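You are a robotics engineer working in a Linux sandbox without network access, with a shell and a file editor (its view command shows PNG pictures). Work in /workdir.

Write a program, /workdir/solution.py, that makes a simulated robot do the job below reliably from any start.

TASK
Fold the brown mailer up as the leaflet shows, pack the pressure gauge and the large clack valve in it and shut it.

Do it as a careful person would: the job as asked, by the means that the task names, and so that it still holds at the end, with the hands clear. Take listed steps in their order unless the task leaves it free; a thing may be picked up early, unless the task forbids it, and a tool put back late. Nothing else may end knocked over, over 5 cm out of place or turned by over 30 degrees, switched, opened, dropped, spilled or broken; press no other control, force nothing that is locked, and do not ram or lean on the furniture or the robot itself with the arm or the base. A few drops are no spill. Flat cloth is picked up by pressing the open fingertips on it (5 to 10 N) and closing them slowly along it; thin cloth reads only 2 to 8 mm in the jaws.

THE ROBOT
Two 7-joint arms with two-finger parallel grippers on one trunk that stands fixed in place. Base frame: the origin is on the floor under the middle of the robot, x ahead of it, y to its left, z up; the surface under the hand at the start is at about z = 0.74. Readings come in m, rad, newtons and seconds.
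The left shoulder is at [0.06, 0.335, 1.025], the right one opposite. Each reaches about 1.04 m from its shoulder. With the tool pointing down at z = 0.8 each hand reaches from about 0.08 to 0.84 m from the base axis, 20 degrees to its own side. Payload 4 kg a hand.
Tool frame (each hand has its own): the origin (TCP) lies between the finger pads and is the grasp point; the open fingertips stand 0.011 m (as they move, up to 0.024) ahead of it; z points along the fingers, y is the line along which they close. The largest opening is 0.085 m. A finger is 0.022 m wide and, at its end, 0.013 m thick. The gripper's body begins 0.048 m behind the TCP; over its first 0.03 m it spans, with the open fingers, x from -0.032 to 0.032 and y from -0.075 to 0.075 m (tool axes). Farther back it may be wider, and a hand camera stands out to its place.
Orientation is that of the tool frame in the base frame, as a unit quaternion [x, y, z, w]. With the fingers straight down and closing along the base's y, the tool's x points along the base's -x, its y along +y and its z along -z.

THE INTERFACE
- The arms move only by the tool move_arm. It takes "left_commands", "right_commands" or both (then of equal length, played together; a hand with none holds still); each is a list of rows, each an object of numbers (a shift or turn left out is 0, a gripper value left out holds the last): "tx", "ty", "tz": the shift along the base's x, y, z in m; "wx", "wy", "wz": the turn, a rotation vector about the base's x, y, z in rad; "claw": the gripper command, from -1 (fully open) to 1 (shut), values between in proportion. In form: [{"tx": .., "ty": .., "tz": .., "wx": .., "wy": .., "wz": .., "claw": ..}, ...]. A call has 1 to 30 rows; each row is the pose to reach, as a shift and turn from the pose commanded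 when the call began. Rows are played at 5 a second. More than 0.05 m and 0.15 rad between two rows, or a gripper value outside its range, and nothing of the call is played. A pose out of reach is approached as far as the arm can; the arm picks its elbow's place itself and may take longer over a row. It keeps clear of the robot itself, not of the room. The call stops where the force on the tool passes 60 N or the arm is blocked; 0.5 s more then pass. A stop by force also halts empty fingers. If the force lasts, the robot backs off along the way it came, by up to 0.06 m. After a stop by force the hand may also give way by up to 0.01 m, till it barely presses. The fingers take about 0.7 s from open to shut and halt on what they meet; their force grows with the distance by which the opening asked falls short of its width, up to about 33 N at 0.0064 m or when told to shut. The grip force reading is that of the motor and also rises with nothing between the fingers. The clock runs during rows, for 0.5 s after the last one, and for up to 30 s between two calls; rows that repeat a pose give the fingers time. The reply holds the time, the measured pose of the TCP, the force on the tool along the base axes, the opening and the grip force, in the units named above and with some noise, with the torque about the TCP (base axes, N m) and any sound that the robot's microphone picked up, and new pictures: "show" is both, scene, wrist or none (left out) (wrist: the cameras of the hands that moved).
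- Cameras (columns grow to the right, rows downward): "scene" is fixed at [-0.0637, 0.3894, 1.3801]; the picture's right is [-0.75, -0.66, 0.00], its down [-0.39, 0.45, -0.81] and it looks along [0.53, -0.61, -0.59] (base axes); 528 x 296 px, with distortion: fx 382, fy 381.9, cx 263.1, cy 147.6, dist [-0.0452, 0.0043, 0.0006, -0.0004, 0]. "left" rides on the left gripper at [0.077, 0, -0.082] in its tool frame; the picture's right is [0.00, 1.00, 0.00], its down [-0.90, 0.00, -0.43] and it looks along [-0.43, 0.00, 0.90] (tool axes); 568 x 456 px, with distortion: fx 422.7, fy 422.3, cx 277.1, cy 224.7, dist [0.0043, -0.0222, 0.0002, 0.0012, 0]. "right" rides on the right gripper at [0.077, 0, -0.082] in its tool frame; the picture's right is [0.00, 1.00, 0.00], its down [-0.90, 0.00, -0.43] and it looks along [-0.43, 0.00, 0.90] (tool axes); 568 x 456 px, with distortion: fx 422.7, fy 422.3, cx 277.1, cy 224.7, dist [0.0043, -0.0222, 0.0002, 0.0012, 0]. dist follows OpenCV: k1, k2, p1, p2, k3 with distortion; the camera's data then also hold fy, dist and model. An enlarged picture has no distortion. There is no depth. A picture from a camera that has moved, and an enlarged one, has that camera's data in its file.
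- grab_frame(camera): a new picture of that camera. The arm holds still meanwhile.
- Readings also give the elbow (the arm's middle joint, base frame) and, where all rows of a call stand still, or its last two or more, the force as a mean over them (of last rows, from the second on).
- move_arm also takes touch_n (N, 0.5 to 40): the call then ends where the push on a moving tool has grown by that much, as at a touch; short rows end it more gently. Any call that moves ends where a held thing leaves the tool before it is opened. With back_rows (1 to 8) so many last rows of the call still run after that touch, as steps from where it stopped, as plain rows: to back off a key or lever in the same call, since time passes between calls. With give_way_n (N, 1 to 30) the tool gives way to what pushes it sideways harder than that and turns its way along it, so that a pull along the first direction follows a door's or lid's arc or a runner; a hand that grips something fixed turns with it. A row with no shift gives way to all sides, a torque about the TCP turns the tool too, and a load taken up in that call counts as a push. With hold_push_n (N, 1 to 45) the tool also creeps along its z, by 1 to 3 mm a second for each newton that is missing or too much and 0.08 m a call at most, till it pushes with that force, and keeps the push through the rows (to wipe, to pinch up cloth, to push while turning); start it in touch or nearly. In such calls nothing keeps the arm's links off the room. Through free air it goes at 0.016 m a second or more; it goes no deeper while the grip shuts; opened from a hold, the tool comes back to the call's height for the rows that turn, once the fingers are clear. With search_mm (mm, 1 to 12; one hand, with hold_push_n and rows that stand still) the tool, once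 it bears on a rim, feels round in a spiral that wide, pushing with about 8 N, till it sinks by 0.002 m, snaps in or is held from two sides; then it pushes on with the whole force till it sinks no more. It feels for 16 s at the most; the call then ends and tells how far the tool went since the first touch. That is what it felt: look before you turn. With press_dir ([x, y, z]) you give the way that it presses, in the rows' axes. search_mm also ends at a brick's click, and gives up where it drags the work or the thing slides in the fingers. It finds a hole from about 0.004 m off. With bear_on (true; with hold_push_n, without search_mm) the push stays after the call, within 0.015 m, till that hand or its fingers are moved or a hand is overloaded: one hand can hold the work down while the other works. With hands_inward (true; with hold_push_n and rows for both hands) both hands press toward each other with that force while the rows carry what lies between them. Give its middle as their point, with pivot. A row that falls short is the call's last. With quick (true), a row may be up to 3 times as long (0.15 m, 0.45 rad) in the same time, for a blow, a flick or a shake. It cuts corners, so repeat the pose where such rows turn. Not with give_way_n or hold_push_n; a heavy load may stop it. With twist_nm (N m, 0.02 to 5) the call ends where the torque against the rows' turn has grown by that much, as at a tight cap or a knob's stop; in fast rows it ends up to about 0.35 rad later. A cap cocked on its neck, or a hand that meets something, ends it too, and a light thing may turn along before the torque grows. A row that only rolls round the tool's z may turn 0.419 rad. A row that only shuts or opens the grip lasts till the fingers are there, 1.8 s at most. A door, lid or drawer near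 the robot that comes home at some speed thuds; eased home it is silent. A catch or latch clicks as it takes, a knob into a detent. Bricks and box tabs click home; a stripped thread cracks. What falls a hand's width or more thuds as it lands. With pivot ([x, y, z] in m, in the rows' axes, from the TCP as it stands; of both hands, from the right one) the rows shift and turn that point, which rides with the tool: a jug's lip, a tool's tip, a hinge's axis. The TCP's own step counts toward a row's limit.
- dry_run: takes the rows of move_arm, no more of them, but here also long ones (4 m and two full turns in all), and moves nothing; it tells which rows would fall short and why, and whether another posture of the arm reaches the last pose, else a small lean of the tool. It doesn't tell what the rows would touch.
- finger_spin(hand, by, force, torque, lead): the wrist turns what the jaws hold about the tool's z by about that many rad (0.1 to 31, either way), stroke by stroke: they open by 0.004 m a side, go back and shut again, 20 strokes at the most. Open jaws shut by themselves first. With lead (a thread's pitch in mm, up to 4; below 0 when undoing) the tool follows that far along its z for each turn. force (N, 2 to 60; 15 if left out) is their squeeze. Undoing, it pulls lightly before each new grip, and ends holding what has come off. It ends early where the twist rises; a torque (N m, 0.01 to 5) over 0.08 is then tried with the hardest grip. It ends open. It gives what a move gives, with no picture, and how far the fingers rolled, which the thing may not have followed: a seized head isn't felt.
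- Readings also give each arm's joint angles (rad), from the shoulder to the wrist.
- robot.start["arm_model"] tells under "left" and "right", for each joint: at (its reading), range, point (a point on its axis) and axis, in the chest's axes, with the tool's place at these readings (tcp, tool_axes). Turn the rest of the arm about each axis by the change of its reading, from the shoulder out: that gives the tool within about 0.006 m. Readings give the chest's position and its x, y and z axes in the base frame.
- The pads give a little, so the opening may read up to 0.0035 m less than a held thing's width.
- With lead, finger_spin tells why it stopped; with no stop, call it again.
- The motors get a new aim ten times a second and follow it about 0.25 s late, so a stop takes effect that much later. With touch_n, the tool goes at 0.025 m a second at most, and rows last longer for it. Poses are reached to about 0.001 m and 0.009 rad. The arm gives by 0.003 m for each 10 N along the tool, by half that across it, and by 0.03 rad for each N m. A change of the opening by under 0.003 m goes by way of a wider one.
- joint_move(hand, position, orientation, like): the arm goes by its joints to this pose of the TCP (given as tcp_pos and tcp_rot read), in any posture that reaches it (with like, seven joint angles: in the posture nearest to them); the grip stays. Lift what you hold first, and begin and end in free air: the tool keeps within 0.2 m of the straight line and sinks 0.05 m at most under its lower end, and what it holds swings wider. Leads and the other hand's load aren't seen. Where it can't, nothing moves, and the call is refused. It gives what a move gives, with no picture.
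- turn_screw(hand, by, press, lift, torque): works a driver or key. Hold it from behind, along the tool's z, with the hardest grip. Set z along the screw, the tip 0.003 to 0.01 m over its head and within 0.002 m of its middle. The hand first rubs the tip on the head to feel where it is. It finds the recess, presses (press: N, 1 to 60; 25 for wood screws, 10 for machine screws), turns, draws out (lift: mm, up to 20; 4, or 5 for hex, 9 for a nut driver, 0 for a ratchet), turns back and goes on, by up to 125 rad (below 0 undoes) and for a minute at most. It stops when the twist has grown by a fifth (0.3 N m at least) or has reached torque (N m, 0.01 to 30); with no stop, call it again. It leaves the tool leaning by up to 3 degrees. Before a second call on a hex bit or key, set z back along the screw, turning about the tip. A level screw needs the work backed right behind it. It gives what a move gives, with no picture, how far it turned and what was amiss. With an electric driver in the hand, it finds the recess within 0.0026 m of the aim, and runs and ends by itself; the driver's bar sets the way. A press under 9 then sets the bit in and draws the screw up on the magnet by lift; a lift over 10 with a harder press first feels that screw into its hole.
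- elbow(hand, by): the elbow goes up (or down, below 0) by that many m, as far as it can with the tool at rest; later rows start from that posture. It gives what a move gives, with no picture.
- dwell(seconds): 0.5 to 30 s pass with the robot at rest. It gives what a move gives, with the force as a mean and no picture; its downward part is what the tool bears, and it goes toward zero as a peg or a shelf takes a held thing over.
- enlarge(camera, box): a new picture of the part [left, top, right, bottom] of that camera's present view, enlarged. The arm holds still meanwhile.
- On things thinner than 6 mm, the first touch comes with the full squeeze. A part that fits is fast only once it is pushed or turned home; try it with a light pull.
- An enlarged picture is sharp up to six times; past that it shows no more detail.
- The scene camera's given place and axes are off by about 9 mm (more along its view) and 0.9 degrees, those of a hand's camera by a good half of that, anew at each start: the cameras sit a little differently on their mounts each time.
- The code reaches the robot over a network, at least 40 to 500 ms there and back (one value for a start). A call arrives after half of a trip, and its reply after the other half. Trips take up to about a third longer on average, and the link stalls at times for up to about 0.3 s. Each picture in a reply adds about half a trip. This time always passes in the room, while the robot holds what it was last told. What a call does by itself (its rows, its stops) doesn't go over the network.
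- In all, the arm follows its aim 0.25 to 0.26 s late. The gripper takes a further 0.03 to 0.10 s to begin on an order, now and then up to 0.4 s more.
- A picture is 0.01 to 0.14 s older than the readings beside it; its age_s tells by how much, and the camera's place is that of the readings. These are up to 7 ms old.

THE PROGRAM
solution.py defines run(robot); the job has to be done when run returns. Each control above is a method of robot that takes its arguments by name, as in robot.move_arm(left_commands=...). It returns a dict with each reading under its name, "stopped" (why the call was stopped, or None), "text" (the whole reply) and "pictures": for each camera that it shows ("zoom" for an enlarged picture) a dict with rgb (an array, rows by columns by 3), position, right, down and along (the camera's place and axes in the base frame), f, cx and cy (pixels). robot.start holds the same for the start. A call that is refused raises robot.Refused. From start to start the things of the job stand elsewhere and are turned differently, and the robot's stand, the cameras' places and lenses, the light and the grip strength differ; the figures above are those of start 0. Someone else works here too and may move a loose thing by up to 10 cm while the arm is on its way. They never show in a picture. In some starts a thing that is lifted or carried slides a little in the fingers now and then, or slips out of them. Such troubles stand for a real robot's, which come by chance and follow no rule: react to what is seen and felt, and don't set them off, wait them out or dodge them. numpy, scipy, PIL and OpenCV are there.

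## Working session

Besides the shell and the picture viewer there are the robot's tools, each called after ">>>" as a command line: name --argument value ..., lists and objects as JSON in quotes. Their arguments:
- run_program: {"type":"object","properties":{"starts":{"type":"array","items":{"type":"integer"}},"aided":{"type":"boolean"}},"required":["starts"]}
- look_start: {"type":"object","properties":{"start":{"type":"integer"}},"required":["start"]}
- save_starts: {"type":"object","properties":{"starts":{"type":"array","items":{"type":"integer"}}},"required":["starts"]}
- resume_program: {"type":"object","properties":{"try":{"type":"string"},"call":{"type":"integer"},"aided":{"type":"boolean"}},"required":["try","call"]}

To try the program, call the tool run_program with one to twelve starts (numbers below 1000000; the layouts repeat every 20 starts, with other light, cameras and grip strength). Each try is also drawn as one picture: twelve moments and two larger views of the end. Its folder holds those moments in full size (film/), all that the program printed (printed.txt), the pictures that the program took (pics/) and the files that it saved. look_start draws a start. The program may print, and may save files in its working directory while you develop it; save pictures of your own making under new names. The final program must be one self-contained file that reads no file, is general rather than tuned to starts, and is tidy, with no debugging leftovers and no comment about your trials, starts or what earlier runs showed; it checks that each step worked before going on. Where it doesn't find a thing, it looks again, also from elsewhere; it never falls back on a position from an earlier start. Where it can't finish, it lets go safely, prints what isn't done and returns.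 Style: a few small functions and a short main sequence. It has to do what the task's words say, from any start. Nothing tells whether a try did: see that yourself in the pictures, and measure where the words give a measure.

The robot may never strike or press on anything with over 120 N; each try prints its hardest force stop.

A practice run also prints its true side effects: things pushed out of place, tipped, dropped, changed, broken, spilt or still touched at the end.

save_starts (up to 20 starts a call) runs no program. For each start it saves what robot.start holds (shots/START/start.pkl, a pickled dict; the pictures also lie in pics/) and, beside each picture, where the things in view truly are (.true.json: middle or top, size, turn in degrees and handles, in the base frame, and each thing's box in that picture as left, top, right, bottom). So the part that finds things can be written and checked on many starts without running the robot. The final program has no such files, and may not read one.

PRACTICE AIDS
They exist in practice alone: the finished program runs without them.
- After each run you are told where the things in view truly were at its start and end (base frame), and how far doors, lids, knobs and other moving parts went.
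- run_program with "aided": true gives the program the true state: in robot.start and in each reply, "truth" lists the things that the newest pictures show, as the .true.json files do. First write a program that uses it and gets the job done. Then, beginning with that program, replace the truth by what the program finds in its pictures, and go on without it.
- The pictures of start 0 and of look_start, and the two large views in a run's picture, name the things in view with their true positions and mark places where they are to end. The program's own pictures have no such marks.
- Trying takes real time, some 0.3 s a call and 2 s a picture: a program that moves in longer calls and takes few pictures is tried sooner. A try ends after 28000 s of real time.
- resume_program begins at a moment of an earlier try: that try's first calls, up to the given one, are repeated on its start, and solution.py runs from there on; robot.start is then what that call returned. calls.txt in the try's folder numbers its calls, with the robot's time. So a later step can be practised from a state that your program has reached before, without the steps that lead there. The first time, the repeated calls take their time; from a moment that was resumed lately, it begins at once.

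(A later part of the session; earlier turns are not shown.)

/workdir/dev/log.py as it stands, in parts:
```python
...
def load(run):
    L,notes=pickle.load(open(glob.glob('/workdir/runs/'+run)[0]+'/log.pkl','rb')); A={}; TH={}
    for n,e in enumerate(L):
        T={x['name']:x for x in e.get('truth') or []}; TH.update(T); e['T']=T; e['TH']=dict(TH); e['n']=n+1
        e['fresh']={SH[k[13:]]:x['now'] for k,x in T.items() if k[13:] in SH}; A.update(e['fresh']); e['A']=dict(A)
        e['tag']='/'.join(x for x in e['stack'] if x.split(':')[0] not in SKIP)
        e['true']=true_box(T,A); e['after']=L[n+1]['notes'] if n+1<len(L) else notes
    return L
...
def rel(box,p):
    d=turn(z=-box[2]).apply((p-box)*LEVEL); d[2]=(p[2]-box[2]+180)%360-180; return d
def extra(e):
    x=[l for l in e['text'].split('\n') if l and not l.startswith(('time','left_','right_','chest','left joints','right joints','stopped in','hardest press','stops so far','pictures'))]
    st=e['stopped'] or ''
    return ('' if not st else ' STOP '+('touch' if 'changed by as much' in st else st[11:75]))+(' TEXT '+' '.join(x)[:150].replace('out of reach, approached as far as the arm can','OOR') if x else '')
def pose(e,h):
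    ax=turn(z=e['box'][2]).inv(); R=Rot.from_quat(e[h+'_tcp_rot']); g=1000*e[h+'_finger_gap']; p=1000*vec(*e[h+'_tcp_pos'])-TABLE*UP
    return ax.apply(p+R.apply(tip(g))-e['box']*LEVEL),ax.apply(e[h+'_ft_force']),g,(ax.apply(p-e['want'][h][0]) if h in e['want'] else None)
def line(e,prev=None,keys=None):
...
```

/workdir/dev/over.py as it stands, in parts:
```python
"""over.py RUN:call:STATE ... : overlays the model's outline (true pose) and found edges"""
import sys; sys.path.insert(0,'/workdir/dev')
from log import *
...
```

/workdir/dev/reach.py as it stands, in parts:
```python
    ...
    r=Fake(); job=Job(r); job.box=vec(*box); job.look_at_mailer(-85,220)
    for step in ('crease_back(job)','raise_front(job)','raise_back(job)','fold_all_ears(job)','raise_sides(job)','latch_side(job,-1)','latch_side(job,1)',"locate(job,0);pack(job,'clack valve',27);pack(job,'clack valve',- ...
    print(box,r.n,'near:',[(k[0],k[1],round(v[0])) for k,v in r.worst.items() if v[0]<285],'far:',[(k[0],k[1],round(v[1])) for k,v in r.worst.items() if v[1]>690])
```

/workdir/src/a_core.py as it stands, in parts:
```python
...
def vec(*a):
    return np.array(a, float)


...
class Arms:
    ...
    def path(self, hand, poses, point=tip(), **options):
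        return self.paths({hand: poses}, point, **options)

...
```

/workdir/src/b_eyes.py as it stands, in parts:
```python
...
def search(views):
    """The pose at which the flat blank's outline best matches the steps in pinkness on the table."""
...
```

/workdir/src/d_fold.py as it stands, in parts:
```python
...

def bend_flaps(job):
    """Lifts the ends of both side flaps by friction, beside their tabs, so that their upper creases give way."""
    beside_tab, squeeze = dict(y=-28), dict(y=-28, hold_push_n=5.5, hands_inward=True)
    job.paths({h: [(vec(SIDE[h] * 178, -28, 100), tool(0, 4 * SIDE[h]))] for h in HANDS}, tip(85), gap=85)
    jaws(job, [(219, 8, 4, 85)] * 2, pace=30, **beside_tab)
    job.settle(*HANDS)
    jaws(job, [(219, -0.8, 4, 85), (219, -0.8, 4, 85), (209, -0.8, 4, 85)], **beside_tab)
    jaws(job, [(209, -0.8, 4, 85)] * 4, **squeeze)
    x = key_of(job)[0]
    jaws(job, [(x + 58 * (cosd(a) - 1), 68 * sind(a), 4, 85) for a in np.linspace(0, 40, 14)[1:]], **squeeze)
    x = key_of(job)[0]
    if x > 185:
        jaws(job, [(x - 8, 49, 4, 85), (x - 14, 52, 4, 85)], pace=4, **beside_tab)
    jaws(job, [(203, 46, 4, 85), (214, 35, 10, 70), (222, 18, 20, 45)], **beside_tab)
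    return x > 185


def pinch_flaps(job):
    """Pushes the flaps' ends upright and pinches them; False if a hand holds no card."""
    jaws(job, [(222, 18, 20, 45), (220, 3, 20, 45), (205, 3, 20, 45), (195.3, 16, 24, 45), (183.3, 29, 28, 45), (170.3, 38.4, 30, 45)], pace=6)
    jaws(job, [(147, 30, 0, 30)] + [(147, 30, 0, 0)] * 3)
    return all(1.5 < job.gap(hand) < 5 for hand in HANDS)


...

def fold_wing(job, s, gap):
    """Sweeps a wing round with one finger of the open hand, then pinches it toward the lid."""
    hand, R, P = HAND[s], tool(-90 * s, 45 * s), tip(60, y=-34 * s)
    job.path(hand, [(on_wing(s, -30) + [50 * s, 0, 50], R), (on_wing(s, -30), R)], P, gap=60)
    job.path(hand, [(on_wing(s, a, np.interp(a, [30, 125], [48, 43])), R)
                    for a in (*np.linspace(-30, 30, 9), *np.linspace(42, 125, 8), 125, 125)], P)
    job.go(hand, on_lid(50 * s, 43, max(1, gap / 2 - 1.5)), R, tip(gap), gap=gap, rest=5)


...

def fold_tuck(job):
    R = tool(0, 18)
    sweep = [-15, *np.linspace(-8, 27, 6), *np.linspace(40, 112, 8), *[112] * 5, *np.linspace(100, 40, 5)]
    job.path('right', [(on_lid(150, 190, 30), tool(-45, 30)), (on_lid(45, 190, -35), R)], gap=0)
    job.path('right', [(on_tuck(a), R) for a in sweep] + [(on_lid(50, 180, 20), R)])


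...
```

>>> run_program --starts '[0,3,9,12,17,1]' --aided true

```text
start 0: the program ran to its end; ended at 624 s after 258 calls; force stops 0; side effects: none; picture: runs/064_start0/film.png
truly, at the start (base frame, m): brown mailer middle [0.368, -0.149, 0.741], turned -93.0 degrees; pressure gauge middle [0.497, 0.061, 0.748], turned 55.0 degrees; brown mailer inside top [0.371, -0.15, 0.743], turned -93.0 degrees; large clack valve middle [0.482, 0.149, 0.749], turned -31.0 degrees; brown mailer right lid wing middle [0.524, -0.253, 0.741], turned to 0.0 degrees (shut 90.0, open 0.0); brown mailer right back ear middle [0.442, -0.256, 0.741], turned to 0.0 degrees (shut 90.0, open 0.0); brown mailer right inner wall middle [0.357, -0.33, 0.741], turned to -0.0 degrees (shut 90.0, open 0.0); brown mailer right wall top middle [0.359, -0.297, 0.741], turned to -0.0 degrees (shut 90.0, open 0.0); brown mailer right outer wall middle [0.361, -0.263, 0.741], turned to -0.0 degrees (shut 90.0, open 0.0); brown mailer lid middle [0.53, -0.159, 0.741], turned to -0.0 degrees (shut 90.0, open 0.0); brown mailer tuck flap middle [0.606, -0.163, 0.741], turned to -0.0 degrees (shut 90.0, open 0.0); brown mailer back wall middle [0.45, -0.154, 0.741], turned to -0.0 degrees (shut 90.0, open 0.0); whistle bowl middle [0.477, 0.345, 0.799], turned -90.0 degrees; brown mailer left inner wall middle [0.378, 0.031, 0.741], turned to -0.0 degrees (shut 90.0, open 0.0); whistle disc middle [0.409, 0.343, 0.758], turned -90.0 degrees; mailer leaflet middle [0.773, -0.135, 0.873], turned -90.0 degrees
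truly, at the end (base frame, m): brown mailer middle [0.381, -0.138, 0.741], turned -91.0 degrees; brown mailer left wall top middle [0.382, -0.057, 0.803], turned to 85.8 degrees (shut 90.0, open 0.0); brown mailer left outer wall middle [0.382, -0.054, 0.772], turned to 89.6 degrees (shut 90.0, open 0.0); brown mailer left lid wing middle [0.382, -0.071, 0.78], turned to 103.3 degrees (shut 90.0, open 0.0); brown mailer left inner wall middle [0.382, -0.061, 0.773], turned to 93.5 degrees (shut 90.0, open 0.0); brown mailer left front ear middle [0.35, -0.057, 0.773], turned to 89.4 degrees (shut 90.0, open 0.0); brown mailer lid middle [0.381, -0.138, 0.801], turned to 90.0 degrees (shut 90.0, open 0.0); brown mailer tuck flap middle [0.332, -0.137, 0.773], turned to 89.2 degrees (shut 90.0, open 0.0); brown mailer back wall middle [0.432, -0.138, 0.772], turned to 91.3 degrees (shut 90.0, open 0.0); brown mailer front wall middle [0.327, -0.137, 0.772], turned to 84.4 degrees (shut 90.0, open 0.0); brown mailer right wall top middle [0.38, -0.218, 0.803], turned to 86.9 degrees (shut 90.0, open 0.0); brown mailer right front ear middle [0.348, -0.217, 0.773], turned to 89.4 degrees (shut 90.0, open 0.0); brown mailer right outer wall middle [0.38, -0.221, 0.772], turned to 89.5 degrees (shut 90.0, open 0.0); brown mailer right inner wall middle [0.38, -0.214, 0.773], turned to 92.4 degrees (shut 90.0, open 0.0); green t-shirt middle [0.407, -0.609, 0.773]; whistle bowl middle [0.477, 0.345, 0.799], turned -90.0 degrees
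truly, parts that move: brown mailer right lid wing turns from 90 (shut) to 0 (open) degrees: 0 at the start, 0 to 155 on the way, 89 at the end; brown mailer right back ear turns from 90 (shut) to 0 (open) degrees: 0 at the start, -26.6 to 155.5 on the way, 89.4 at the end; brown mailer right inner wall turns from 90 (shut) to 0 (open) degrees: -0 at the start, -0 to 99.9 on the way, 92.4 at the end; brown mailer right wall top turns from 90 (shut) to 0 (open) degrees: -0 at the start, -1.3 to 95.2 on the way, 86.9 at the end; brown mailer right outer wall turns from 90 (shut) to 0 (open) degrees: -0 at the start, -0 to 90.4 on the way, 89.5 at the end; brown mailer lid turns from 90 (shut) to 0 (open) degrees: -0 at the start, -0.3 to 90.1 on the way, 90 at the end; brown mailer tuck flap turns from 90 (shut) to 0 (open) degrees: -0 at the start, -0 to 110.7 on the way, 89.2 at the end; brown mailer back wall turns from 90 (shut) to 0 (open) degrees: -0 at the start, -0 to 147.5 on the way, 91.3 at the end
The mailer is folded, packed and shut.

start 3: the program ran to its end; ended at 698 s after 252 calls; force stops 0; side effects: none; picture: runs/064_start3/film.png
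truly, at the start (base frame, m): brown mailer middle [0.481, -0.114, 0.741], turned -103.0 degrees; pressure gauge middle [0.705, 0.145, 0.748], turned 177.0 degrees; brown mailer inside top [0.485, -0.115, 0.743], turned -103.0 degrees; large clack valve middle [0.428, 0.094, 0.749], turned -97.0 degrees; brown mailer right back ear middle [0.537, -0.232, 0.741], turned to 0.0 degrees (shut 90.0, open 0.0); brown mailer right outer wall middle [0.456, -0.225, 0.741], turned to -0.0 degrees (shut 90.0, open 0.0); brown mailer right wall top middle [0.448, -0.258, 0.741], turned to -0.0 degrees (shut 90.0, open 0.0); brown mailer right inner wall middle [0.441, -0.29, 0.741], turned to -0.0 degrees (shut 90.0, open 0.0); whistle disc middle [0.559, 0.293, 0.758], turned -90.0 degrees; whistle bowl middle [0.627, 0.295, 0.799], turned -90.0 degrees; brown mailer back wall middle [0.561, -0.132, 0.741], turned to -0.0 degrees (shut 90.0, open 0.0); brown mailer right front ear middle [0.38, -0.196, 0.741], turned to -0.0 degrees (shut 90.0, open 0.0); brown mailer right lid wing middle [0.619, -0.242, 0.741], turned to 0.0 degrees (shut 90.0, open 0.0); copper washer middle [0.563, 0.35, 0.759], turned -90.0 degrees; brown mailer front wall middle [0.402, -0.095, 0.741], turned to 0.0 degrees (shut 90.0, open 0.0); brown mailer lid middle [0.64, -0.15, 0.741], turned to -0.0 degrees (shut 90.0, open 0.0)
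truly, at the end (base frame, m): brown mailer left wall top middle [0.438, -0.047, 0.803], turned to 82.5 degrees (shut 90.0, open 0.0); brown mailer left outer wall middle [0.438, -0.044, 0.772], turned to 89.6 degrees (shut 90.0, open 0.0); brown mailer left lid wing middle [0.439, -0.06, 0.78], turned to 103.3 degrees (shut 90.0, open 0.0); brown mailer left inner wall middle [0.438, -0.051, 0.774], turned to 96.8 degrees (shut 90.0, open 0.0); brown mailer left front ear middle [0.407, -0.046, 0.772], turned to 89.4 degrees (shut 90.0, open 0.0); brown mailer lid middle [0.436, -0.127, 0.801], turned to 90.2 degrees (shut 90.0, open 0.0); brown mailer tuck flap middle [0.387, -0.126, 0.773], turned to 89.2 degrees (shut 90.0, open 0.0); brown mailer back wall middle [0.487, -0.129, 0.772], turned to 91.3 degrees (shut 90.0, open 0.0); brown mailer front wall middle [0.382, -0.126, 0.772], turned to 85.4 degrees (shut 90.0, open 0.0); brown mailer right wall top middle [0.434, -0.207, 0.803], turned to 85.9 degrees (shut 90.0, open 0.0); brown mailer right front ear middle [0.402, -0.206, 0.772], turned to 89.4 degrees (shut 90.0, open 0.0); brown mailer right outer wall middle [0.434, -0.211, 0.772], turned to 89.6 degrees (shut 90.0, open 0.0); brown mailer right inner wall middle [0.434, -0.204, 0.773], turned to 93.4 degrees (shut 90.0, open 0.0); green t-shirt middle [0.557, -0.659, 0.773]
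truly, parts that move: brown mailer right back ear turns from 90 (shut) to 0 (open) degrees: 0 at the start, -27 to 153 on the way, 89.4 at the end; brown mailer right outer wall turns from 90 (shut) to 0 (open) degrees: -0 at the start, -0 to 90.5 on the way, 89.6 at the end; brown mailer right wall top turns from 90 (shut) to 0 (open) degrees: -0 at the start, -1.4 to 96.9 on the way, 85.9 at the end; brown mailer right inner wall turns from 90 (shut) to 0 (open) degrees: -0 at the start, -0 to 97.4 on the way, 93.4 at the end; brown mailer back wall turns from 90 (shut) to 0 (open) degrees: -0 at the start, -0 to 147.6 on the way, 91.3 at the end; brown mailer right front ear turns from 90 (shut) to 0 (open) degrees: -0 at the start, -27.9 to 148.5 on the way, 89.4 at the end; brown mailer right lid wing turns from 90 (shut) to 0 (open) degrees: 0 at the start, -0.3 to 154.1 on the way, 89 at the end; brown mailer front wall turns from 90 (shut) to 0 (open) degrees: 0 at the start, -2 to 147 on the way, 85.4 at the end
The mailer is folded, packed and shut.

start 9: the program ran to its end; ended at 779 s after 292 calls; force stops 0; side effects: none; picture: runs/064_start9/film.png
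truly, at the start (base frame, m): brown mailer middle [0.44, -0.117, 0.741], turned 144.0 degrees; pressure gauge middle [0.433, 0.112, 0.748], turned -154.0 degrees; brown mailer inside top [0.438, -0.12, 0.743], turned 144.0 degrees; large clack valve middle [0.519, 0.014, 0.749], turned 178.0 degrees; whistle bowl middle [0.577, 0.245, 0.799], turned -90.0 degrees; whistle disc middle [0.509, 0.243, 0.758], turned -90.0 degrees; whistle bell middle [0.583, 0.315, 0.773], turned -90.0 degrees; copper washer middle [0.513, 0.3, 0.759], turned -90.0 degrees; valve bonnet middle [0.513, 0.365, 0.768], turned -90.0 degrees; spacer sleeve middle [0.583, 0.38, 0.771], turned -90.0 degrees; brown mailer left back ear middle [0.475, -0.243, 0.741], turned to 0.0 degrees (shut 90.0, open 0.0); brown mailer left lid wing middle [0.419, -0.304, 0.741], turned to 0.0 degrees (shut 90.0, open 0.0); brown mailer left outer wall middle [0.532, -0.185, 0.741], turned to -0.0 degrees (shut 90.0, open 0.0); brown mailer left wall top middle [0.559, -0.205, 0.741], turned to -0.0 degrees (shut 90.0, open 0.0); brown mailer back wall middle [0.391, -0.183, 0.741], turned to -0.0 degrees (shut 90.0, open 0.0); brown mailer left inner wall middle [0.586, -0.224, 0.741], turned to -0.0 degrees (shut 90.0, open 0.0)
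truly, at the end (base frame, m): brown mailer middle [0.436, -0.133, 0.741], turned -95.0 degrees; brown mailer left wall top middle [0.442, -0.053, 0.803], turned to 83.8 degrees (shut 90.0, open 0.0); brown mailer left outer wall middle [0.443, -0.049, 0.772], turned to 89.6 degrees (shut 90.0, open 0.0); brown mailer left inner wall middle [0.442, -0.057, 0.774], turned to 95.4 degrees (shut 90.0, open 0.0); brown mailer left lid wing middle [0.442, -0.066, 0.779], turned to 103.3 degrees (shut 90.0, open 0.0); brown mailer left front ear middle [0.411, -0.05, 0.772], turned to 89.4 degrees (shut 90.0, open 0.0); brown mailer lid middle [0.436, -0.133, 0.801], turned to 90.9 degrees (shut 90.0, open 0.0); brown mailer tuck flap middle [0.387, -0.129, 0.772], turned to 88.6 degrees (shut 90.0, open 0.0); brown mailer back wall middle [0.487, -0.137, 0.772], turned to 91.3 degrees (shut 90.0, open 0.0); brown mailer front wall middle [0.382, -0.128, 0.772], turned to 85.4 degrees (shut 90.0, open 0.0); brown mailer right wall top middle [0.43, -0.213, 0.803], turned to 87.9 degrees (shut 90.0, open 0.0); brown mailer right front ear middle [0.399, -0.21, 0.772], turned to 89.4 degrees (shut 90.0, open 0.0); brown mailer right outer wall middle [0.429, -0.216, 0.772], turned to 89.5 degrees (shut 90.0, open 0.0); brown mailer right inner wall middle [0.43, -0.209, 0.773], turned to 91.4 degrees (shut 90.0, open 0.0); whistle bowl middle [0.577, 0.245, 0.799], turned -90.0 degrees; whistle bell middle [0.583, 0.315, 0.773], turned -90.0 degrees
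truly, parts that move: brown mailer left back ear turns from 90 (shut) to 0 (open) degrees: 0 at the start, -28.3 to 142.7 on the way, 89.5 at the end; brown mailer left lid wing turns from 90 (shut) to 0 (open) degrees: 0 at the start, 0 to 172 on the way, 103.3 at the end; brown mailer left outer wall turns from 90 (shut) to 0 (open) degrees: -0 at the start, -0.9 to 90.4 on the way, 89.6 at the end; brown mailer left wall top turns from 90 (shut) to 0 (open) degrees: -0 at the start, -1.3 to 89.5 on the way, 83.8 at the end; brown mailer back wall turns from 90 (shut) to 0 (open) degrees: -0 at the start, -0.1 to 148.5 on the way, 91.3 at the end; brown mailer left inner wall turns from 90 (shut) to 0 (open) degrees: -0 at the start, -0 to 104.3 on the way, 95.4 at the end; brown mailer lid turns from 90 (shut) to 0 (open) degrees: -0 at the start, -0.5 to 90.9 on the way, 90.9 at the end; brown mailer tuck flap turns from 90 (shut) to 0 (open) degrees: -0 at the start, -0 to 111.9 on the way, 88.6 at the end
The mailer is folded, packed and shut.

start 12: the program ran to its end; ended at 765 s after 281 calls; force stops 0; side effects: none; picture: runs/064_start12/film.png
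truly, at the start (base frame, m): brown mailer middle [0.452, -0.174, 0.741], turned -1.0 degrees; pressure gauge middle [0.456, 0.136, 0.748], turned 130.0 degrees; brown mailer inside top [0.452, -0.17, 0.743], turned -1.0 degrees; large clack valve middle [0.314, 0.161, 0.749], turned -113.0 degrees; brown mailer tuck flap middle [0.458, 0.065, 0.741], turned to -0.0 degrees (shut 90.0, open 0.0); brown mailer front wall middle [0.45, -0.256, 0.741], turned to 0.0 degrees (shut 90.0, open 0.0); brown mailer right front ear middle [0.553, -0.257, 0.741], turned to -0.0 degrees (shut 90.0, open 0.0); whistle bowl middle [0.477, 0.295, 0.799], turned -90.0 degrees; brown mailer right outer wall middle [0.566, -0.177, 0.741], turned to -0.0 degrees (shut 90.0, open 0.0); brown mailer right wall top middle [0.6, -0.177, 0.741], turned to -0.0 degrees (shut 90.0, open 0.0); brown mailer right lid wing middle [0.55, -0.014, 0.741], turned to 0.0 degrees (shut 90.0, open 0.0); brown mailer lid middle [0.456, -0.012, 0.741], turned to -0.0 degrees (shut 90.0, open 0.0); brown mailer back wall middle [0.454, -0.092, 0.741], turned to -0.0 degrees (shut 90.0, open 0.0); brown mailer right back ear middle [0.556, -0.096, 0.741], turned to 0.0 degrees (shut 90.0, open 0.0); brown mailer right inner wall middle [0.633, -0.178, 0.741], turned to -0.0 degrees (shut 90.0, open 0.0); brown mailer left front ear middle [0.348, -0.252, 0.741], turned to -0.0 degrees (shut 90.0, open 0.0)
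truly, at the end (base frame, m): brown mailer left wall top middle [0.391, -0.044, 0.803], turned to 88.0 degrees (shut 90.0, open 0.0); brown mailer left outer wall middle [0.391, -0.041, 0.772], turned to 89.5 degrees (shut 90.0, open 0.0); brown mailer left lid wing middle [0.393, -0.058, 0.779], turned to 103.3 degrees (shut 90.0, open 0.0); brown mailer left inner wall middle [0.391, -0.048, 0.773], turned to 91.3 degrees (shut 90.0, open 0.0); brown mailer left front ear middle [0.36, -0.045, 0.772], turned to 89.4 degrees (shut 90.0, open 0.0); brown mailer lid middle [0.393, -0.124, 0.801], turned to 90.7 degrees (shut 90.0, open 0.0); brown mailer tuck flap middle [0.343, -0.125, 0.772], turned to 88.7 degrees (shut 90.0, open 0.0); brown mailer front wall middle [0.338, -0.125, 0.772], turned to 85.4 degrees (shut 90.0, open 0.0); brown mailer back wall middle [0.443, -0.124, 0.772], turned to 91.3 degrees (shut 90.0, open 0.0); brown mailer right wall top middle [0.393, -0.205, 0.803], turned to 86.8 degrees (shut 90.0, open 0.0); brown mailer right front ear middle [0.362, -0.205, 0.772], turned to 89.4 degrees (shut 90.0, open 0.0); brown mailer right outer wall middle [0.393, -0.208, 0.772], turned to 89.5 degrees (shut 90.0, open 0.0); brown mailer right inner wall middle [0.393, -0.201, 0.773], turned to 92.6 degrees (shut 90.0, open 0.0); whistle bell middle [0.483, 0.365, 0.773], turned -90.0 degrees; green t-shirt middle [0.407, -0.659, 0.773]; valve bonnet middle [0.413, 0.415, 0.768], turned -90.0 degrees
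truly, parts that move: brown mailer tuck flap turns from 90 (shut) to 0 (open) degrees: -0 at the start, -0 to 112.7 on the way, 88.7 at the end; brown mailer front wall turns from 90 (shut) to 0 (open) degrees: 0 at the start, -0.7 to 146.9 on the way, 85.4 at the end; brown mailer right front ear turns from 90 (shut) to 0 (open) degrees: -0 at the start, -27.9 to 148.6 on the way, 89.4 at the end; brown mailer right outer wall turns from 90 (shut) to 0 (open) degrees: -0 at the start, -0.2 to 90.4 on the way, 89.5 at the end; brown mailer right wall top turns from 90 (shut) to 0 (open) degrees: -0 at the start, -1.2 to 97 on the way, 86.8 at the end; brown mailer right lid wing turns from 90 (shut) to 0 (open) degrees: 0 at the start, 0 to 155.2 on the way, 89 at the end; brown mailer lid turns from 90 (shut) to 0 (open) degrees: -0 at the start, -0.5 to 90.8 on the way, 90.7 at the end; brown mailer back wall turns from 90 (shut) to 0 (open) degrees: -0 at the start, -0 to 147.7 on the way, 91.3 at the end
The mailer is folded, packed and shut.

start 17: the program ran to its end; ended at 627 s after 195 calls; force stops 0; side effects: none; picture: runs/064_start17/film.png
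truly, at the start (base frame, m): brown mailer middle [0.461, -0.058, 0.741], turned 178.0 degrees; pressure gauge middle [0.38, 0.209, 0.748], turned -45.0 degrees; brown mailer inside top [0.461, -0.062, 0.743], turned 178.0 degrees; large clack valve middle [0.545, 0.113, 0.749], turned 165.0 degrees; brown mailer left back ear middle [0.561, -0.142, 0.741], turned to 0.0 degrees (shut 90.0, open 0.0); brown mailer back wall middle [0.459, -0.141, 0.741], turned to -0.0 degrees (shut 90.0, open 0.0); brown mailer left lid wing middle [0.55, -0.224, 0.741], turned to 0.0 degrees (shut 90.0, open 0.0); brown mailer left outer wall middle [0.575, -0.062, 0.741], turned to -0.0 degrees (shut 90.0, open 0.0); brown mailer lid middle [0.456, -0.221, 0.741], turned to -0.0 degrees (shut 90.0, open 0.0); brown mailer left wall top middle [0.609, -0.063, 0.741], turned to -0.0 degrees (shut 90.0, open 0.0); brown mailer left inner wall middle [0.642, -0.065, 0.741], turned to -0.0 degrees (shut 90.0, open 0.0); brown mailer left front ear middle [0.566, 0.019, 0.741], turned to -0.0 degrees (shut 90.0, open 0.0); brown mailer right back ear middle [0.356, -0.136, 0.741], turned to 0.0 degrees (shut 90.0, open 0.0); brown mailer tuck flap middle [0.453, -0.297, 0.741], turned to -0.0 degrees (shut 90.0, open 0.0); brown mailer front wall middle [0.464, 0.023, 0.741], turned to 0.0 degrees (shut 90.0, open 0.0); brown mailer right lid wing middle [0.362, -0.218, 0.741], turned to 0.0 degrees (shut 90.0, open 0.0)
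truly, at the end (base frame, m): brown mailer middle [0.589, 0.031, 0.741], turned -146.0 degrees; pressure gauge middle [0.38, 0.209, 0.748], turned -45.0 degrees; brown mailer inside top [0.591, 0.027, 0.743], turned -146.0 degrees; large clack valve middle [0.551, 0.161, 0.749], turned 1.0 degrees; brown mailer tuck flap middle [0.65, -0.059, 0.92], turned to 0.8 degrees (shut 90.0, open 0.0); brown mailer lid middle [0.637, -0.04, 0.847], turned to 0.5 degrees (shut 90.0, open 0.0); brown mailer right lid wing middle [0.559, -0.093, 0.847], turned to 0.1 degrees (shut 90.0, open 0.0); brown mailer left lid wing middle [0.715, 0.014, 0.847], turned to 1.3 degrees (shut 90.0, open 0.0); brown mailer right inner wall middle [0.502, -0.029, 0.818], turned to 37.2 degrees (shut 90.0, open 0.0); brown mailer left inner wall middle [0.669, 0.086, 0.806], turned to 6.9 degrees (shut 90.0, open 0.0); brown mailer right wall top middle [0.487, -0.039, 0.791], turned to 40.2 degrees (shut 90.0, open 0.0); brown mailer front wall middle [0.559, 0.075, 0.772], turned to 86.9 degrees (shut 90.0, open 0.0); brown mailer back wall middle [0.623, -0.02, 0.771], turned to 71.9 degrees (shut 90.0, open 0.0); brown mailer right back ear middle [0.542, -0.049, 0.776], turned to 82.1 degrees (shut 90.0, open 0.0); brown mailer right front ear middle [0.505, 0.01, 0.772], turned to 88.4 degrees (shut 90.0, open 0.0); brown mailer left wall top middle [0.691, 0.101, 0.787], turned to 92.9 degrees (shut 90.0, open 0.0)
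truly, parts that move: brown mailer left back ear turns from 90 (shut) to 0 (open) degrees: 0 at the start, -27.8 to 0.6 on the way, -11.6 at the end; brown mailer back wall turns from 90 (shut) to 0 (open) degrees: -0 at the start, -0.2 to 148 on the way, 71.9 at the end; brown mailer left lid wing turns from 90 (shut) to 0 (open) degrees: 0 at the start, 0 to 1.3 on the way, 1.3 at the end; brown mailer left outer wall turns from 90 (shut) to 0 (open) degrees: -0 at the start, -1 to 92.1 on the way, 44.6 at the end; brown mailer lid turns from 90 (shut) to 0 (open) degrees: -0 at the start, -0.5 to 9.6 on the way, 0.5 at the end; brown mailer left wall top turns from 90 (shut) to 0 (open) degrees: -0 at the start, -1 to 156.7 on the way, 92.9 at the end; brown mailer left inner wall turns from 90 (shut) to 0 (open) degrees: -0 at the start, -0 to 20.3 on the way, 6.9 at the end; brown mailer left front ear turns from 90 (shut) to 0 (open) degrees: -0 at the start, -140 to 0.1 on the way, -81.2 at the end
Not done: latching the left side wall

start 1: the program ran to its end; ended at 737 s after 254 calls; force stops 0; side effects: none; picture: runs/064_start1/film.png
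truly, at the start (base frame, m): brown mailer middle [0.433, -0.122, 0.741], turned -120.0 degrees; pressure gauge middle [0.436, 0.228, 0.748], turned -113.0 degrees; brown mailer inside top [0.436, -0.124, 0.743], turned -120.0 degrees; large clack valve middle [0.585, 0.238, 0.749], turned -48.0 degrees; whistle bowl middle [0.527, 0.395, 0.799], turned -90.0 degrees; whistle disc middle [0.459, 0.393, 0.758], turned -90.0 degrees; whistle bell middle [0.533, 0.465, 0.773], turned -90.0 degrees; brown mailer back wall middle [0.503, -0.163, 0.741], turned to -0.0 degrees (shut 90.0, open 0.0); brown mailer lid middle [0.573, -0.204, 0.741], turned to -0.0 degrees (shut 90.0, open 0.0); copper washer middle [0.463, 0.45, 0.759], turned -90.0 degrees; brown mailer left back ear middle [0.554, -0.074, 0.741], turned to 0.0 degrees (shut 90.0, open 0.0); brown mailer right back ear middle [0.45, -0.251, 0.741], turned to 0.0 degrees (shut 90.0, open 0.0); brown mailer left lid wing middle [0.62, -0.123, 0.741], turned to 0.0 degrees (shut 90.0, open 0.0); brown mailer right lid wing middle [0.525, -0.285, 0.741], turned to 0.0 degrees (shut 90.0, open 0.0); brown mailer tuck flap middle [0.639, -0.243, 0.741], turned to -0.0 degrees (shut 90.0, open 0.0); brown mailer left outer wall middle [0.49, -0.023, 0.741], turned to -0.0 degrees (shut 90.0, open 0.0)
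truly, at the end (base frame, m): brown mailer left wall top middle [0.435, -0.044, 0.803], turned to 86.3 degrees (shut 90.0, open 0.0); brown mailer left outer wall middle [0.435, -0.04, 0.772], turned to 89.5 degrees (shut 90.0, open 0.0); brown mailer left lid wing middle [0.435, -0.057, 0.779], turned to 103.3 degrees (shut 90.0, open 0.0); brown mailer left inner wall middle [0.435, -0.048, 0.773], turned to 93.0 degrees (shut 90.0, open 0.0); brown mailer lid middle [0.432, -0.124, 0.801], turned to 90.8 degrees (shut 90.0, open 0.0); brown mailer tuck flap middle [0.383, -0.122, 0.772], turned to 88.6 degrees (shut 90.0, open 0.0); brown mailer back wall middle [0.483, -0.126, 0.772], turned to 91.3 degrees (shut 90.0, open 0.0); brown mailer front wall middle [0.379, -0.122, 0.772], turned to 86.9 degrees (shut 90.0, open 0.0); brown mailer right wall top middle [0.429, -0.204, 0.803], turned to 86.7 degrees (shut 90.0, open 0.0); brown mailer right front ear middle [0.399, -0.203, 0.772], turned to 89.4 degrees (shut 90.0, open 0.0); brown mailer right outer wall middle [0.429, -0.207, 0.772], turned to 89.5 degrees (shut 90.0, open 0.0); brown mailer right inner wall middle [0.43, -0.2, 0.773], turned to 92.6 degrees (shut 90.0, open 0.0); green t-shirt middle [0.457, -0.559, 0.773]; mailer leaflet middle [0.827, -0.09, 0.873], turned -90.0 degrees
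truly, parts that move: brown mailer back wall turns from 90 (shut) to 0 (open) degrees: -0 at the start, -0 to 148.1 on the way, 91.3 at the end; brown mailer lid turns from 90 (shut) to 0 (open) degrees: -0 at the start, -0.9 to 90.9 on the way, 90.8 at the end; brown mailer left back ear turns from 90 (shut) to 0 (open) degrees: 0 at the start, -27.8 to 148.6 on the way, 89.5 at the end; brown mailer right back ear turns from 90 (shut) to 0 (open) degrees: 0 at the start, -27.8 to 154.6 on the way, 89.4 at the end; brown mailer left lid wing turns from 90 (shut) to 0 (open) degrees: 0 at the start, 0 to 172 on the way, 103.3 at the end; brown mailer right lid wing turns from 90 (shut) to 0 (open) degrees: 0 at the start, 0 to 158.8 on the way, 89 at the end; brown mailer tuck flap turns from 90 (shut) to 0 (open) degrees: -0 at the start, -0 to 112.4 on the way, 88.6 at the end; brown mailer left outer wall turns from 90 (shut) to 0 (open) degrees: -0 at the start, -0.8 to 90.4 on the way, 89.5 at the end
The mailer is folded, packed and shut.
```

```bash
cd /workdir; cp solution.py dev/sol064.py; python3 dev/log.py 064_start17 'fold_all_ears' 'F B L lfe lbe rfe rbe' | cut -c1-220
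```

```text
129 t415 fold_all_ears:799/fold_ears:782/fold_ear:775 R 151,-20,34.1 g0.0 f0,1,-1 e-4,0,-1 | lfe=-13 lbe=-12 rfe=-13 rbe=-12 box0,-1,-0.7
130 t423 fold_ear:776 R 54,-29,14.8 g0.0 f13,1,2 e4,1,-1 | rfe=154 lfe=-13 lbe=-12 F=76 rbe=-12 B=87 box-5,3,0.3
131 t428 fold_ear:776 R 139,-25,29.0 g0.0 f0,0,0 | lfe=-13 lbe=-12 rfe=89 rbe=-12 box-5,3,0.2
132 t429 fold_ear:775 R 154,20,34.2 g0.0 f0,0,-1 | lfe=-13 lbe=-12 rbe=-12 rfe=89 box-5,3,0.3
133 t436 fold_ear:776 R 49,31,16.1 g0.0 f1,-1,0 | rbe=147 rfe=89 lfe=-13 B=67 lbe=-12 F=82 box-5,3,0.4
134 t442 fold_ear:776 R 139,25,29.2 g0.0 f0,-1,0 | lfe=-13 rbe=84 lbe=-12 rfe=71 box-4,3,0.2
135 t443 fold_ears:784 R 133,0,18.8 g24.1 f0,0,0 e-1,0,-1 | rfe=71 lfe=-13 rbe=84 lbe=-12 box-4,3,0.2
136 t448 fold_ears:785 R 164,2,69.2 g24.1 f0,1,0 | lfe=-13 lbe=-12 rbe=84 rfe=89 box-4,3,0.2
137 t450 hold:189 R 143,0,19.9 g80.9 f0,0,0 e-2,0,0 | lfe=-13 rfe=89 lbe=-12 rbe=84 box-4,3,0.2
138 t451 hold:190 R 144,1,11.3 g80.9 f0,1,0 e-1,1,8 | lfe=-13 lbe=-12 rfe=89 rbe=84 box-4,3,0.2 STOP touch
139 t453 hold:192 R 143,1,9.7 g85.3 f1,-3,34 e-2,0,-3 | lfe=-13 lbe=-12 rfe=89 rbe=84 box-4,3,0.3
140 t455 release:197 L -146,1,22.3 g80.9 f0,0,0 e-1,2,-31 | lfe=-13 lbe=-12 rfe=89 rbe=84 box-4,3,0.3 STOP row 4 (left hand): the held thing left the tool; the commanded p
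141 t457 release:197 L -145,-2,53.0 g80.9 f0,0,0 | rfe=89 lfe=-13 rbe=84 lbe=-12 box-4,3,0.3
142 t459 release:199 L -174,-2,92.8 g80.9 f1,1,1 | rfe=89 rbe=84 lfe=-13 lbe=-12 box-4,3,0.3
143 t460 fold_ear:775 L -155,-19,33.8 g0.0 f-1,0,0 | lfe=-13 rfe=89 rbe=84 lbe=-12 box-4,3,0.3
144 t467 fold_ear:776 L -50,-29,14.7 g0.0 f-1,-1,0 | lfe=-130 rfe=89 F=87 rbe=84 B=69 box19,53,-18.0
145 t472 fold_ear:776 L -139,-24,29.8 g0.0 f1,0,0 | rfe=89 rbe=84 lfe=-72 F=87 B=69 box23,61,-20.9
146 t473 fold_ear:775 L -154,22,34.7 g0.0 f1,0,0 | rfe=89 rbe=84 lfe=-72 F=87 B=69 box23,61,-20.9
147 t480 fold_ear:776 L -57,36,14.5 g0.0 f-13,2,1 e-7,5,-1 | lfe=-140 rfe=89 rbe=84 F=93 lbe=-12 box34,73,-25.4
148 t485 fold_ear:776 L -140,26,29.1 g0.0 f0,0,0 | rfe=89 rbe=84 lfe=-82 F=87 B=69 box34,73,-25.4
149 t487 fold_ears:784 L -136,1,21.2 g23.8 f0,0,1 | rfe=89 rbe=84 lfe=-82 F=87 B=69 box34,73,-25.4
150 t491 fold_ears:785 L -164,0,69.4 g23.8 f0,0,0 | rfe=89 rbe=84 lfe=-82 F=87 B=69 box34,73,-25.4
151 t496 square_walls:791 L -34,-95,43.4 g0.0 f1,1,2 e2,0,-2 | rfe=89 rbe=83 F=87 lfe=-82 B=69 L=0 box34,73,-25.4
152 t499 square_walls:792 L -35,-61,44.4 g0.0 f0,-1,-1 | rfe=89 rbe=83 F=87 lfe=-82 B=69 L=0 box34,73,-25.4
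153 t503 square_walls:793 L -34,161,185.3 g0.0 f-1,0,0 | rfe=89 rbe=83 F=87 L=0 B=69 lbe=-12 box34,73,-25.6
154 t507 square_walls:794 L -35,53,193.7 g0.0 f1,0,0 | rfe=89 rbe=83 F=87 B=69 L=0 lfe=-82 box34,73,-25.6
155 t509 square_walls:795 L -169,20,243.7 g0.0 f0,-1,0 | rfe=89 rbe=83 F=87 B=69 L=0 lfe=-82 box34,73,-25.5
156 t511 release:197 R 142,-2,23.6 g80.4 f0,0,1 e0,-1,-27 | rfe=89 rbe=83 F=87 B=69 L=0 lfe=-82 box34,73,-25.5 STOP row 4 (right hand): the held thing left the tool; the commanded 
157 t512 release:197 R 142,-1,49.3 g80.4 f0,1,0 | rfe=89 rbe=83 F=87 B=69 L=0 lfe=-82 lbe=-12 box34,73,-25.6
158 t514 release:199 R 171,-2,89.5 g80.4 f0,0,1 | rfe=89 rbe=83 F=87 B=69 L=0 lfe=-82 box34,73,-25.6
159 t517 look:448 L -169,20,242.8 g0.0 f0,0,0 e1,0,-2 R 172,-1,217.6 g80.4 f0,-1,0 | rbe=83 rfe=89 L=0 lfe=-82 F=87 B=69 box34,73,-25.6
160 t521 look:449 L -167,-45,218.2 g85.0 f0,0,0 e1,0,-2 R 173,-36,220.8 g85.3 f-1,-1,0 | rfe=89 rbe=83 lfe=-82 L=0 F=87 B=69 box34,73,-25.6
161 t522 look:450 L -167,-45,218.3 g85.0 f0,0,0 e1,0,-2 R 173,-36,220.8 g85.3 f1,0,-1 | rfe=89 rbe=83 lfe=-82 L=0 F=87 B=69 box34,73,-25.6 FIT 0.73 err 0.3,-0.9,0.1 FIT 0.74 err 0.3,-0.9,0.1 FIT 0.75 err 0.3,-0.9,0.1
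162 t526 look:448 L -131,-191,320.0 g85.0 f-1,0,0 R 171,-40,319.3 g85.3 f1,0,0 | L=0 rfe=89 rbe=83 lfe=-82 F=87 B=69
163 t528 look:449 L -113,-107,317.9 g85.0 f1,-1,0 e0,1,-2 R 190,45,318.4 g85.3 f0,0,0 e0,-2,-2 | L=0 lfe=-82 rbe=83 F=87 rfe=89
164 t529 look:450 L -113,-107,318.4 g85.0 f0,-1,0 R 190,45,318.3 g85.3 f-1,0,0 e0,-2,-2 | L=0 lfe=-82 rbe=83 F=87 rfe=89 FIT 0.16 err 136.5,1.2,1.0 FIT 0.02 err 127.2,-64.1,-11.7 FIT 0.01 err 65.0,-80.6,-0.2 FIT 0.10 err
```

```bash
cd /workdir; cat > dev/summ.py <<'E'
"""summ.py RUNS... : per step: calls, max force of the working hand, max box offset, key angles at its end"""
import sys; sys.path.insert(0,'/workdir/dev')
from log import *
def step(e):
    s=[x.split(':')[0] for x in e['stack']]
    for k in ('park','slide','pack','bend_flaps','pinch_flaps','square_walls','fold_ears','fold_tuck','fold_wing'):
        if k in s: return k
    return s[0] if s[0]!='set_out' else 'survey'
AB=dict(crease_back=('cb','B'),raise_front=('rf','F'),raise_back=('rb','F B L'),fold_ears=('ears','F B lfe lbe rfe rbe'),square_walls=('sq','F B'),bend_flaps=('bend','lt li rt ri'),pinch_flaps=('pinch','lt rt'),raise_sides=('sides','F B lt rt li ri'),latch_side=('latch','F B lt li rt ri'),pack=('pack',''),fold_wing=('wing','lw rw'),fold_tuck=('tuck','T L'),fold_flaps=('fl',''),shut_lid=('shut','L T F'),park=('park',''),slide=('slide',''),survey=('sv',''))
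for run in sys.argv[1:]:
    for r in sorted(glob.glob('/workdir/runs/'+run)):
        L=load(r.split('/')[-1]); groups=[]
        for e in L:
            k=step(e)
            if k not in AB or 'locate' in e['tag'] and k=='survey' and groups: continue
            if not groups or groups[-1][0]!=k: groups.append((k,[]))
            groups[-1][1].append(e)
        o=r.split('/')[-1]+':'
        for k,es in groups:
            if k in('sv','fold_flaps'): continue
            f=max(norm(e[h+'_ft_force']) for e in es for h in (e['want'] or []) if not e['opts'].get('bear_on')) if any(e['want'] for e in es) else 0
            d=[rel(e['box'],e['true']) for e in es[-3:] if e['true'] is not None]
            o+=' %s[%d]'%(AB[k][0],es[0]['n'])+(' f%.0f'%f if f>19 else '')+(' off%.0f,%.0f,%.0f'%tuple(d[-1]) if d and norm(d[-1])>4.5 and k not in('slide','survey','crease_back') else '')
            a=[es[-1]['A'].get(n) for n in AB[k][1].split()]; o+=(' '+'/'.join('%.0f'%v if v is not None else '?' for v in a) if a else '')
            n=sum('out of reach' in e['text'] for e in es); o+=' OOR%d'%n if n else ''
        print(o.replace('-0','0'))
E
python3 dev/summ.py '064_*' 062_start10
```

```text
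064_start0: sv[1] park[24] sv[38] park[41] slide[55] cb[62] 14 rf[78] 87 rb[100] 87/86/0 ears[115] off5,-2,0 71/70/83/86/84/88 sq[137] off4,-2,0 88/87 bend[148] 11/4/10/0 pinch[155] 73/76 sides[157] 84/87/92/91/18/16 latch[163] 85/85/86/93/87/92 pack[191] off-7,0,0 wing[224] 172/1 wing[229] 172/155 tuck[234] 57/4 shut[242] 90/89/84
064_start1: sv[1] slide[21] cb[44] 14 rf[60] 87 rb[82] 87/87/1 ears[97] 71/64/86/85/86/88 sq[119] 88/88 bend[130] 10/1/9/0 pinch[137] 75/78 sides[139] 87/87/94/94/14/13 latch[145] 87/86/86/93/87/92 pack[174] off-6,-1,-1 wing[219] 172/0 wing[224] 172/159 tuck[229] off1,5,1 54/2 shut[237] 91/89/87
064_start12: sv[1] park[24] sv[38] park[41] slide[55] cb[82] 14 rf[98] 87 rb[120] 87/87/0 ears[135] 65/77/85/85/85/86 sq[157] 88/87 bend[168] 14/4/11/1 pinch[175] 74/75 sides[177] 85/87/92/93/16/14 latch[183] off4,3,-1 86/86/88/91/87/92 pack[212] off-6,0,1 wing[247] off0,5,0 172/0 wing[252] off0,5,0 172/155 tuck[257] off0,5,0 54/3 shut[265] 91/89/85
064_start17: sv[1] park[24] slide[39] cb[76] 14 rf[92] 87 rb[114] 87/87/0 ears[129] off34,73,-25 87/69/-82/-12/89/84 sq[151] off34,73,-25 87/69 bend[165] 14/4/12/3 pinch[172] 74/75 sides[174] 87/62/95/75/12/35 latch[180] off-126,4,0 87/62/155/20/40/38
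064_start3: sv[1] park[24] slide[38] cb[54] 17 rf[70] 87 rb[92] 87/87/1 ears[107] off5,2,-1 74/68/84/84/84/87 sq[129] off5,1,-1 88/87 bend[140] 13/2/11/2 pinch[147] 75/74 sides[149] 86/87/92/91/12/12 latch[154] 86/85/82/97/85/94 pack[183] off-6,-1,0 wing[217] off0,5,0 172/0 wing[222] off1,4,1 172/154 tuck[227] off1,5,1 56/3 shut[235] 90/89/85
064_start9: sv[1] park[24] sv[38] park[41] slide[55] cb[91] 15 rf[107] off-1,5,0 87 rb[130] 86/88/0 ears[145] off7,5,-1 73/75/87/81/85/85 sq[167] off7,6,-2 86/88 bend[178] 13/1/14/4 pinch[185] 78/74 sides[187] 86/88/84/84/23/24 latch[193] 86/84/84/96/89/91 pack[223] off-8,0,0 wing[258] 172/0 wing[263] 172/157 tuck[268] off-1,4,1 54/4 shut[276] 91/89/85
062_start10: sv[1] slide[20] cb[41] 14 rf[57] 87 rb[79] 87/87/0 ears[93] 72/58/87/88/85/85 sq[111] 88/88 bend[122] 12/4/11/4 pinch[129] 74/73 sides[131] 86/88/92/93/13/13 latch[137] 86/86/85/94/89/91 pack[164] off-6,1,0 wing[199] off0,5,0 172/0 wing[204] 172/157 tuck[209] off1,6,1 53/3 shut[217] 91/88/86
```

```bash
cd /workdir; python3 dev/log.py 064_start3 'pack' | grep -v "look:44[89]" | cut -c1-170; python3 - <<'E'
import sys; sys.path.insert(0,'dev')
from log import *
for r in sorted(glob.glob('runs/06[124]_*')):
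    L=load(r.split('/')[-1]); last={}
    for e in L:
        for k in ('pressure gauge','large clack valve','brown mailer'):
            if k in e['T']:
                p=1000*vec(*e['T'][k]['centre'])
                if k in last and norm(p-last[k][0])>15 and not re.search('carry|slide|lift_edge|crease_back|raise_front',e['tag']) : print(r[5:],k,last[k][1],e['n'],e['tag'][:50],np.round(last[k][0]),np.round(p))
                last[k]=p,e['n']
E
```

```text
185 t514 look:450 L -320,2,110.6 g85.3 f0,0,0 | FIND clack 0.67 off 1,-88
186 t518 pick:526 L -325,29,30.3 g59.2 f0,0,0 e-2,2,-2 |
187 t520 pick:527 L -324,27,6.4 g59.2 f-1,0,1 e-1,1,-2 |
188 t522 pick:528 L -324,28,1.5 g33.5 f0,-1,0 e-1,2,-3 |
189 t523 pick:530 L -325,28,26.2 g33.5 f0,1,-1 e-2,2,-2 |
190 t528 carry:544 L 25,-3,24.8 g33.5 f0,0,0 |
191 t530 carry:546 L 25,-3,8.4 g33.5 f-1,0,-1 |
192 t532 carry:548 L 25,-3,9.5 g40.8 f-1,0,-1 | box3,0,0.5
193 t533 carry:549 L 25,-3,96.5 g40.8 f-1,1,0 e-1,0,2 | box3,0,0.4
194 t535 pack:913 L -171,-40,131.1 g40.8 f0,1,0 e-1,0,-2 | box3,0,0.4
200 t546 look:450 L -278,245,110.3 g85.4 f1,0,0 | FIND press 0.82 off 8,7
201 t552 pick:526 L -280,267,33.0 g64.4 f0,0,0 e0,3,0 |
202 t555 pick:527 L -280,268,9.3 g64.4 f-1,0,0 e0,4,0 |
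203 t557 pick:528 L -279,268,4.0 g37.2 f0,0,0 e0,3,0 |
204 t558 pick:530 L -281,266,27.7 g37.2 f-1,0,0 e-1,2,0 |
205 t565 carry:544 L -258,-3,29.3 g37.2 f0,0,-1 e1,2,1 |
206 t569 carry:544 L -24,-2,26.4 g37.2 f0,-1,-1 e1,1,2 |
207 t571 carry:546 L -25,-1,8.9 g37.2 f0,-1,0 e0,2,3 | STOP touch
208 t572 carry:548 L -25,-1,9.4 g46.5 f-1,-1,0 | box-6,0,-0.1
209 t575 carry:549 L -23,-1,93.6 g46.5 f0,0,0 e1,0,-2 | box-6,-1,-0.2
210 t576 pack:913 L -169,-41,131.6 g46.1 f0,0,1 e1,-1,-2 | box-6,-1,-0.2
064_start17 brown mailer 143 144 fold_all_ears:802/fold_ears:782/fold_ear:776 [ 429. -116.  742.] [ 479. -140.  742.]
064_start17 brown mailer 146 147 fold_all_ears:802/fold_ears:783/fold_ear:776 [ 487. -144.  742.] [ 498. -156.  743.]
064_start17 brown mailer 187 188 latch_side:894/jaws:833 [ 504. -153.  741.] [ 506. -148.  772.]
064_start17 brown mailer 190 191 latch_side:897 [ 505. -151.  765.] [560. -44. 797.]
064_start17 brown mailer 192 193 let_go:1010 [564. -36. 792.] [589.  31. 741.]
```

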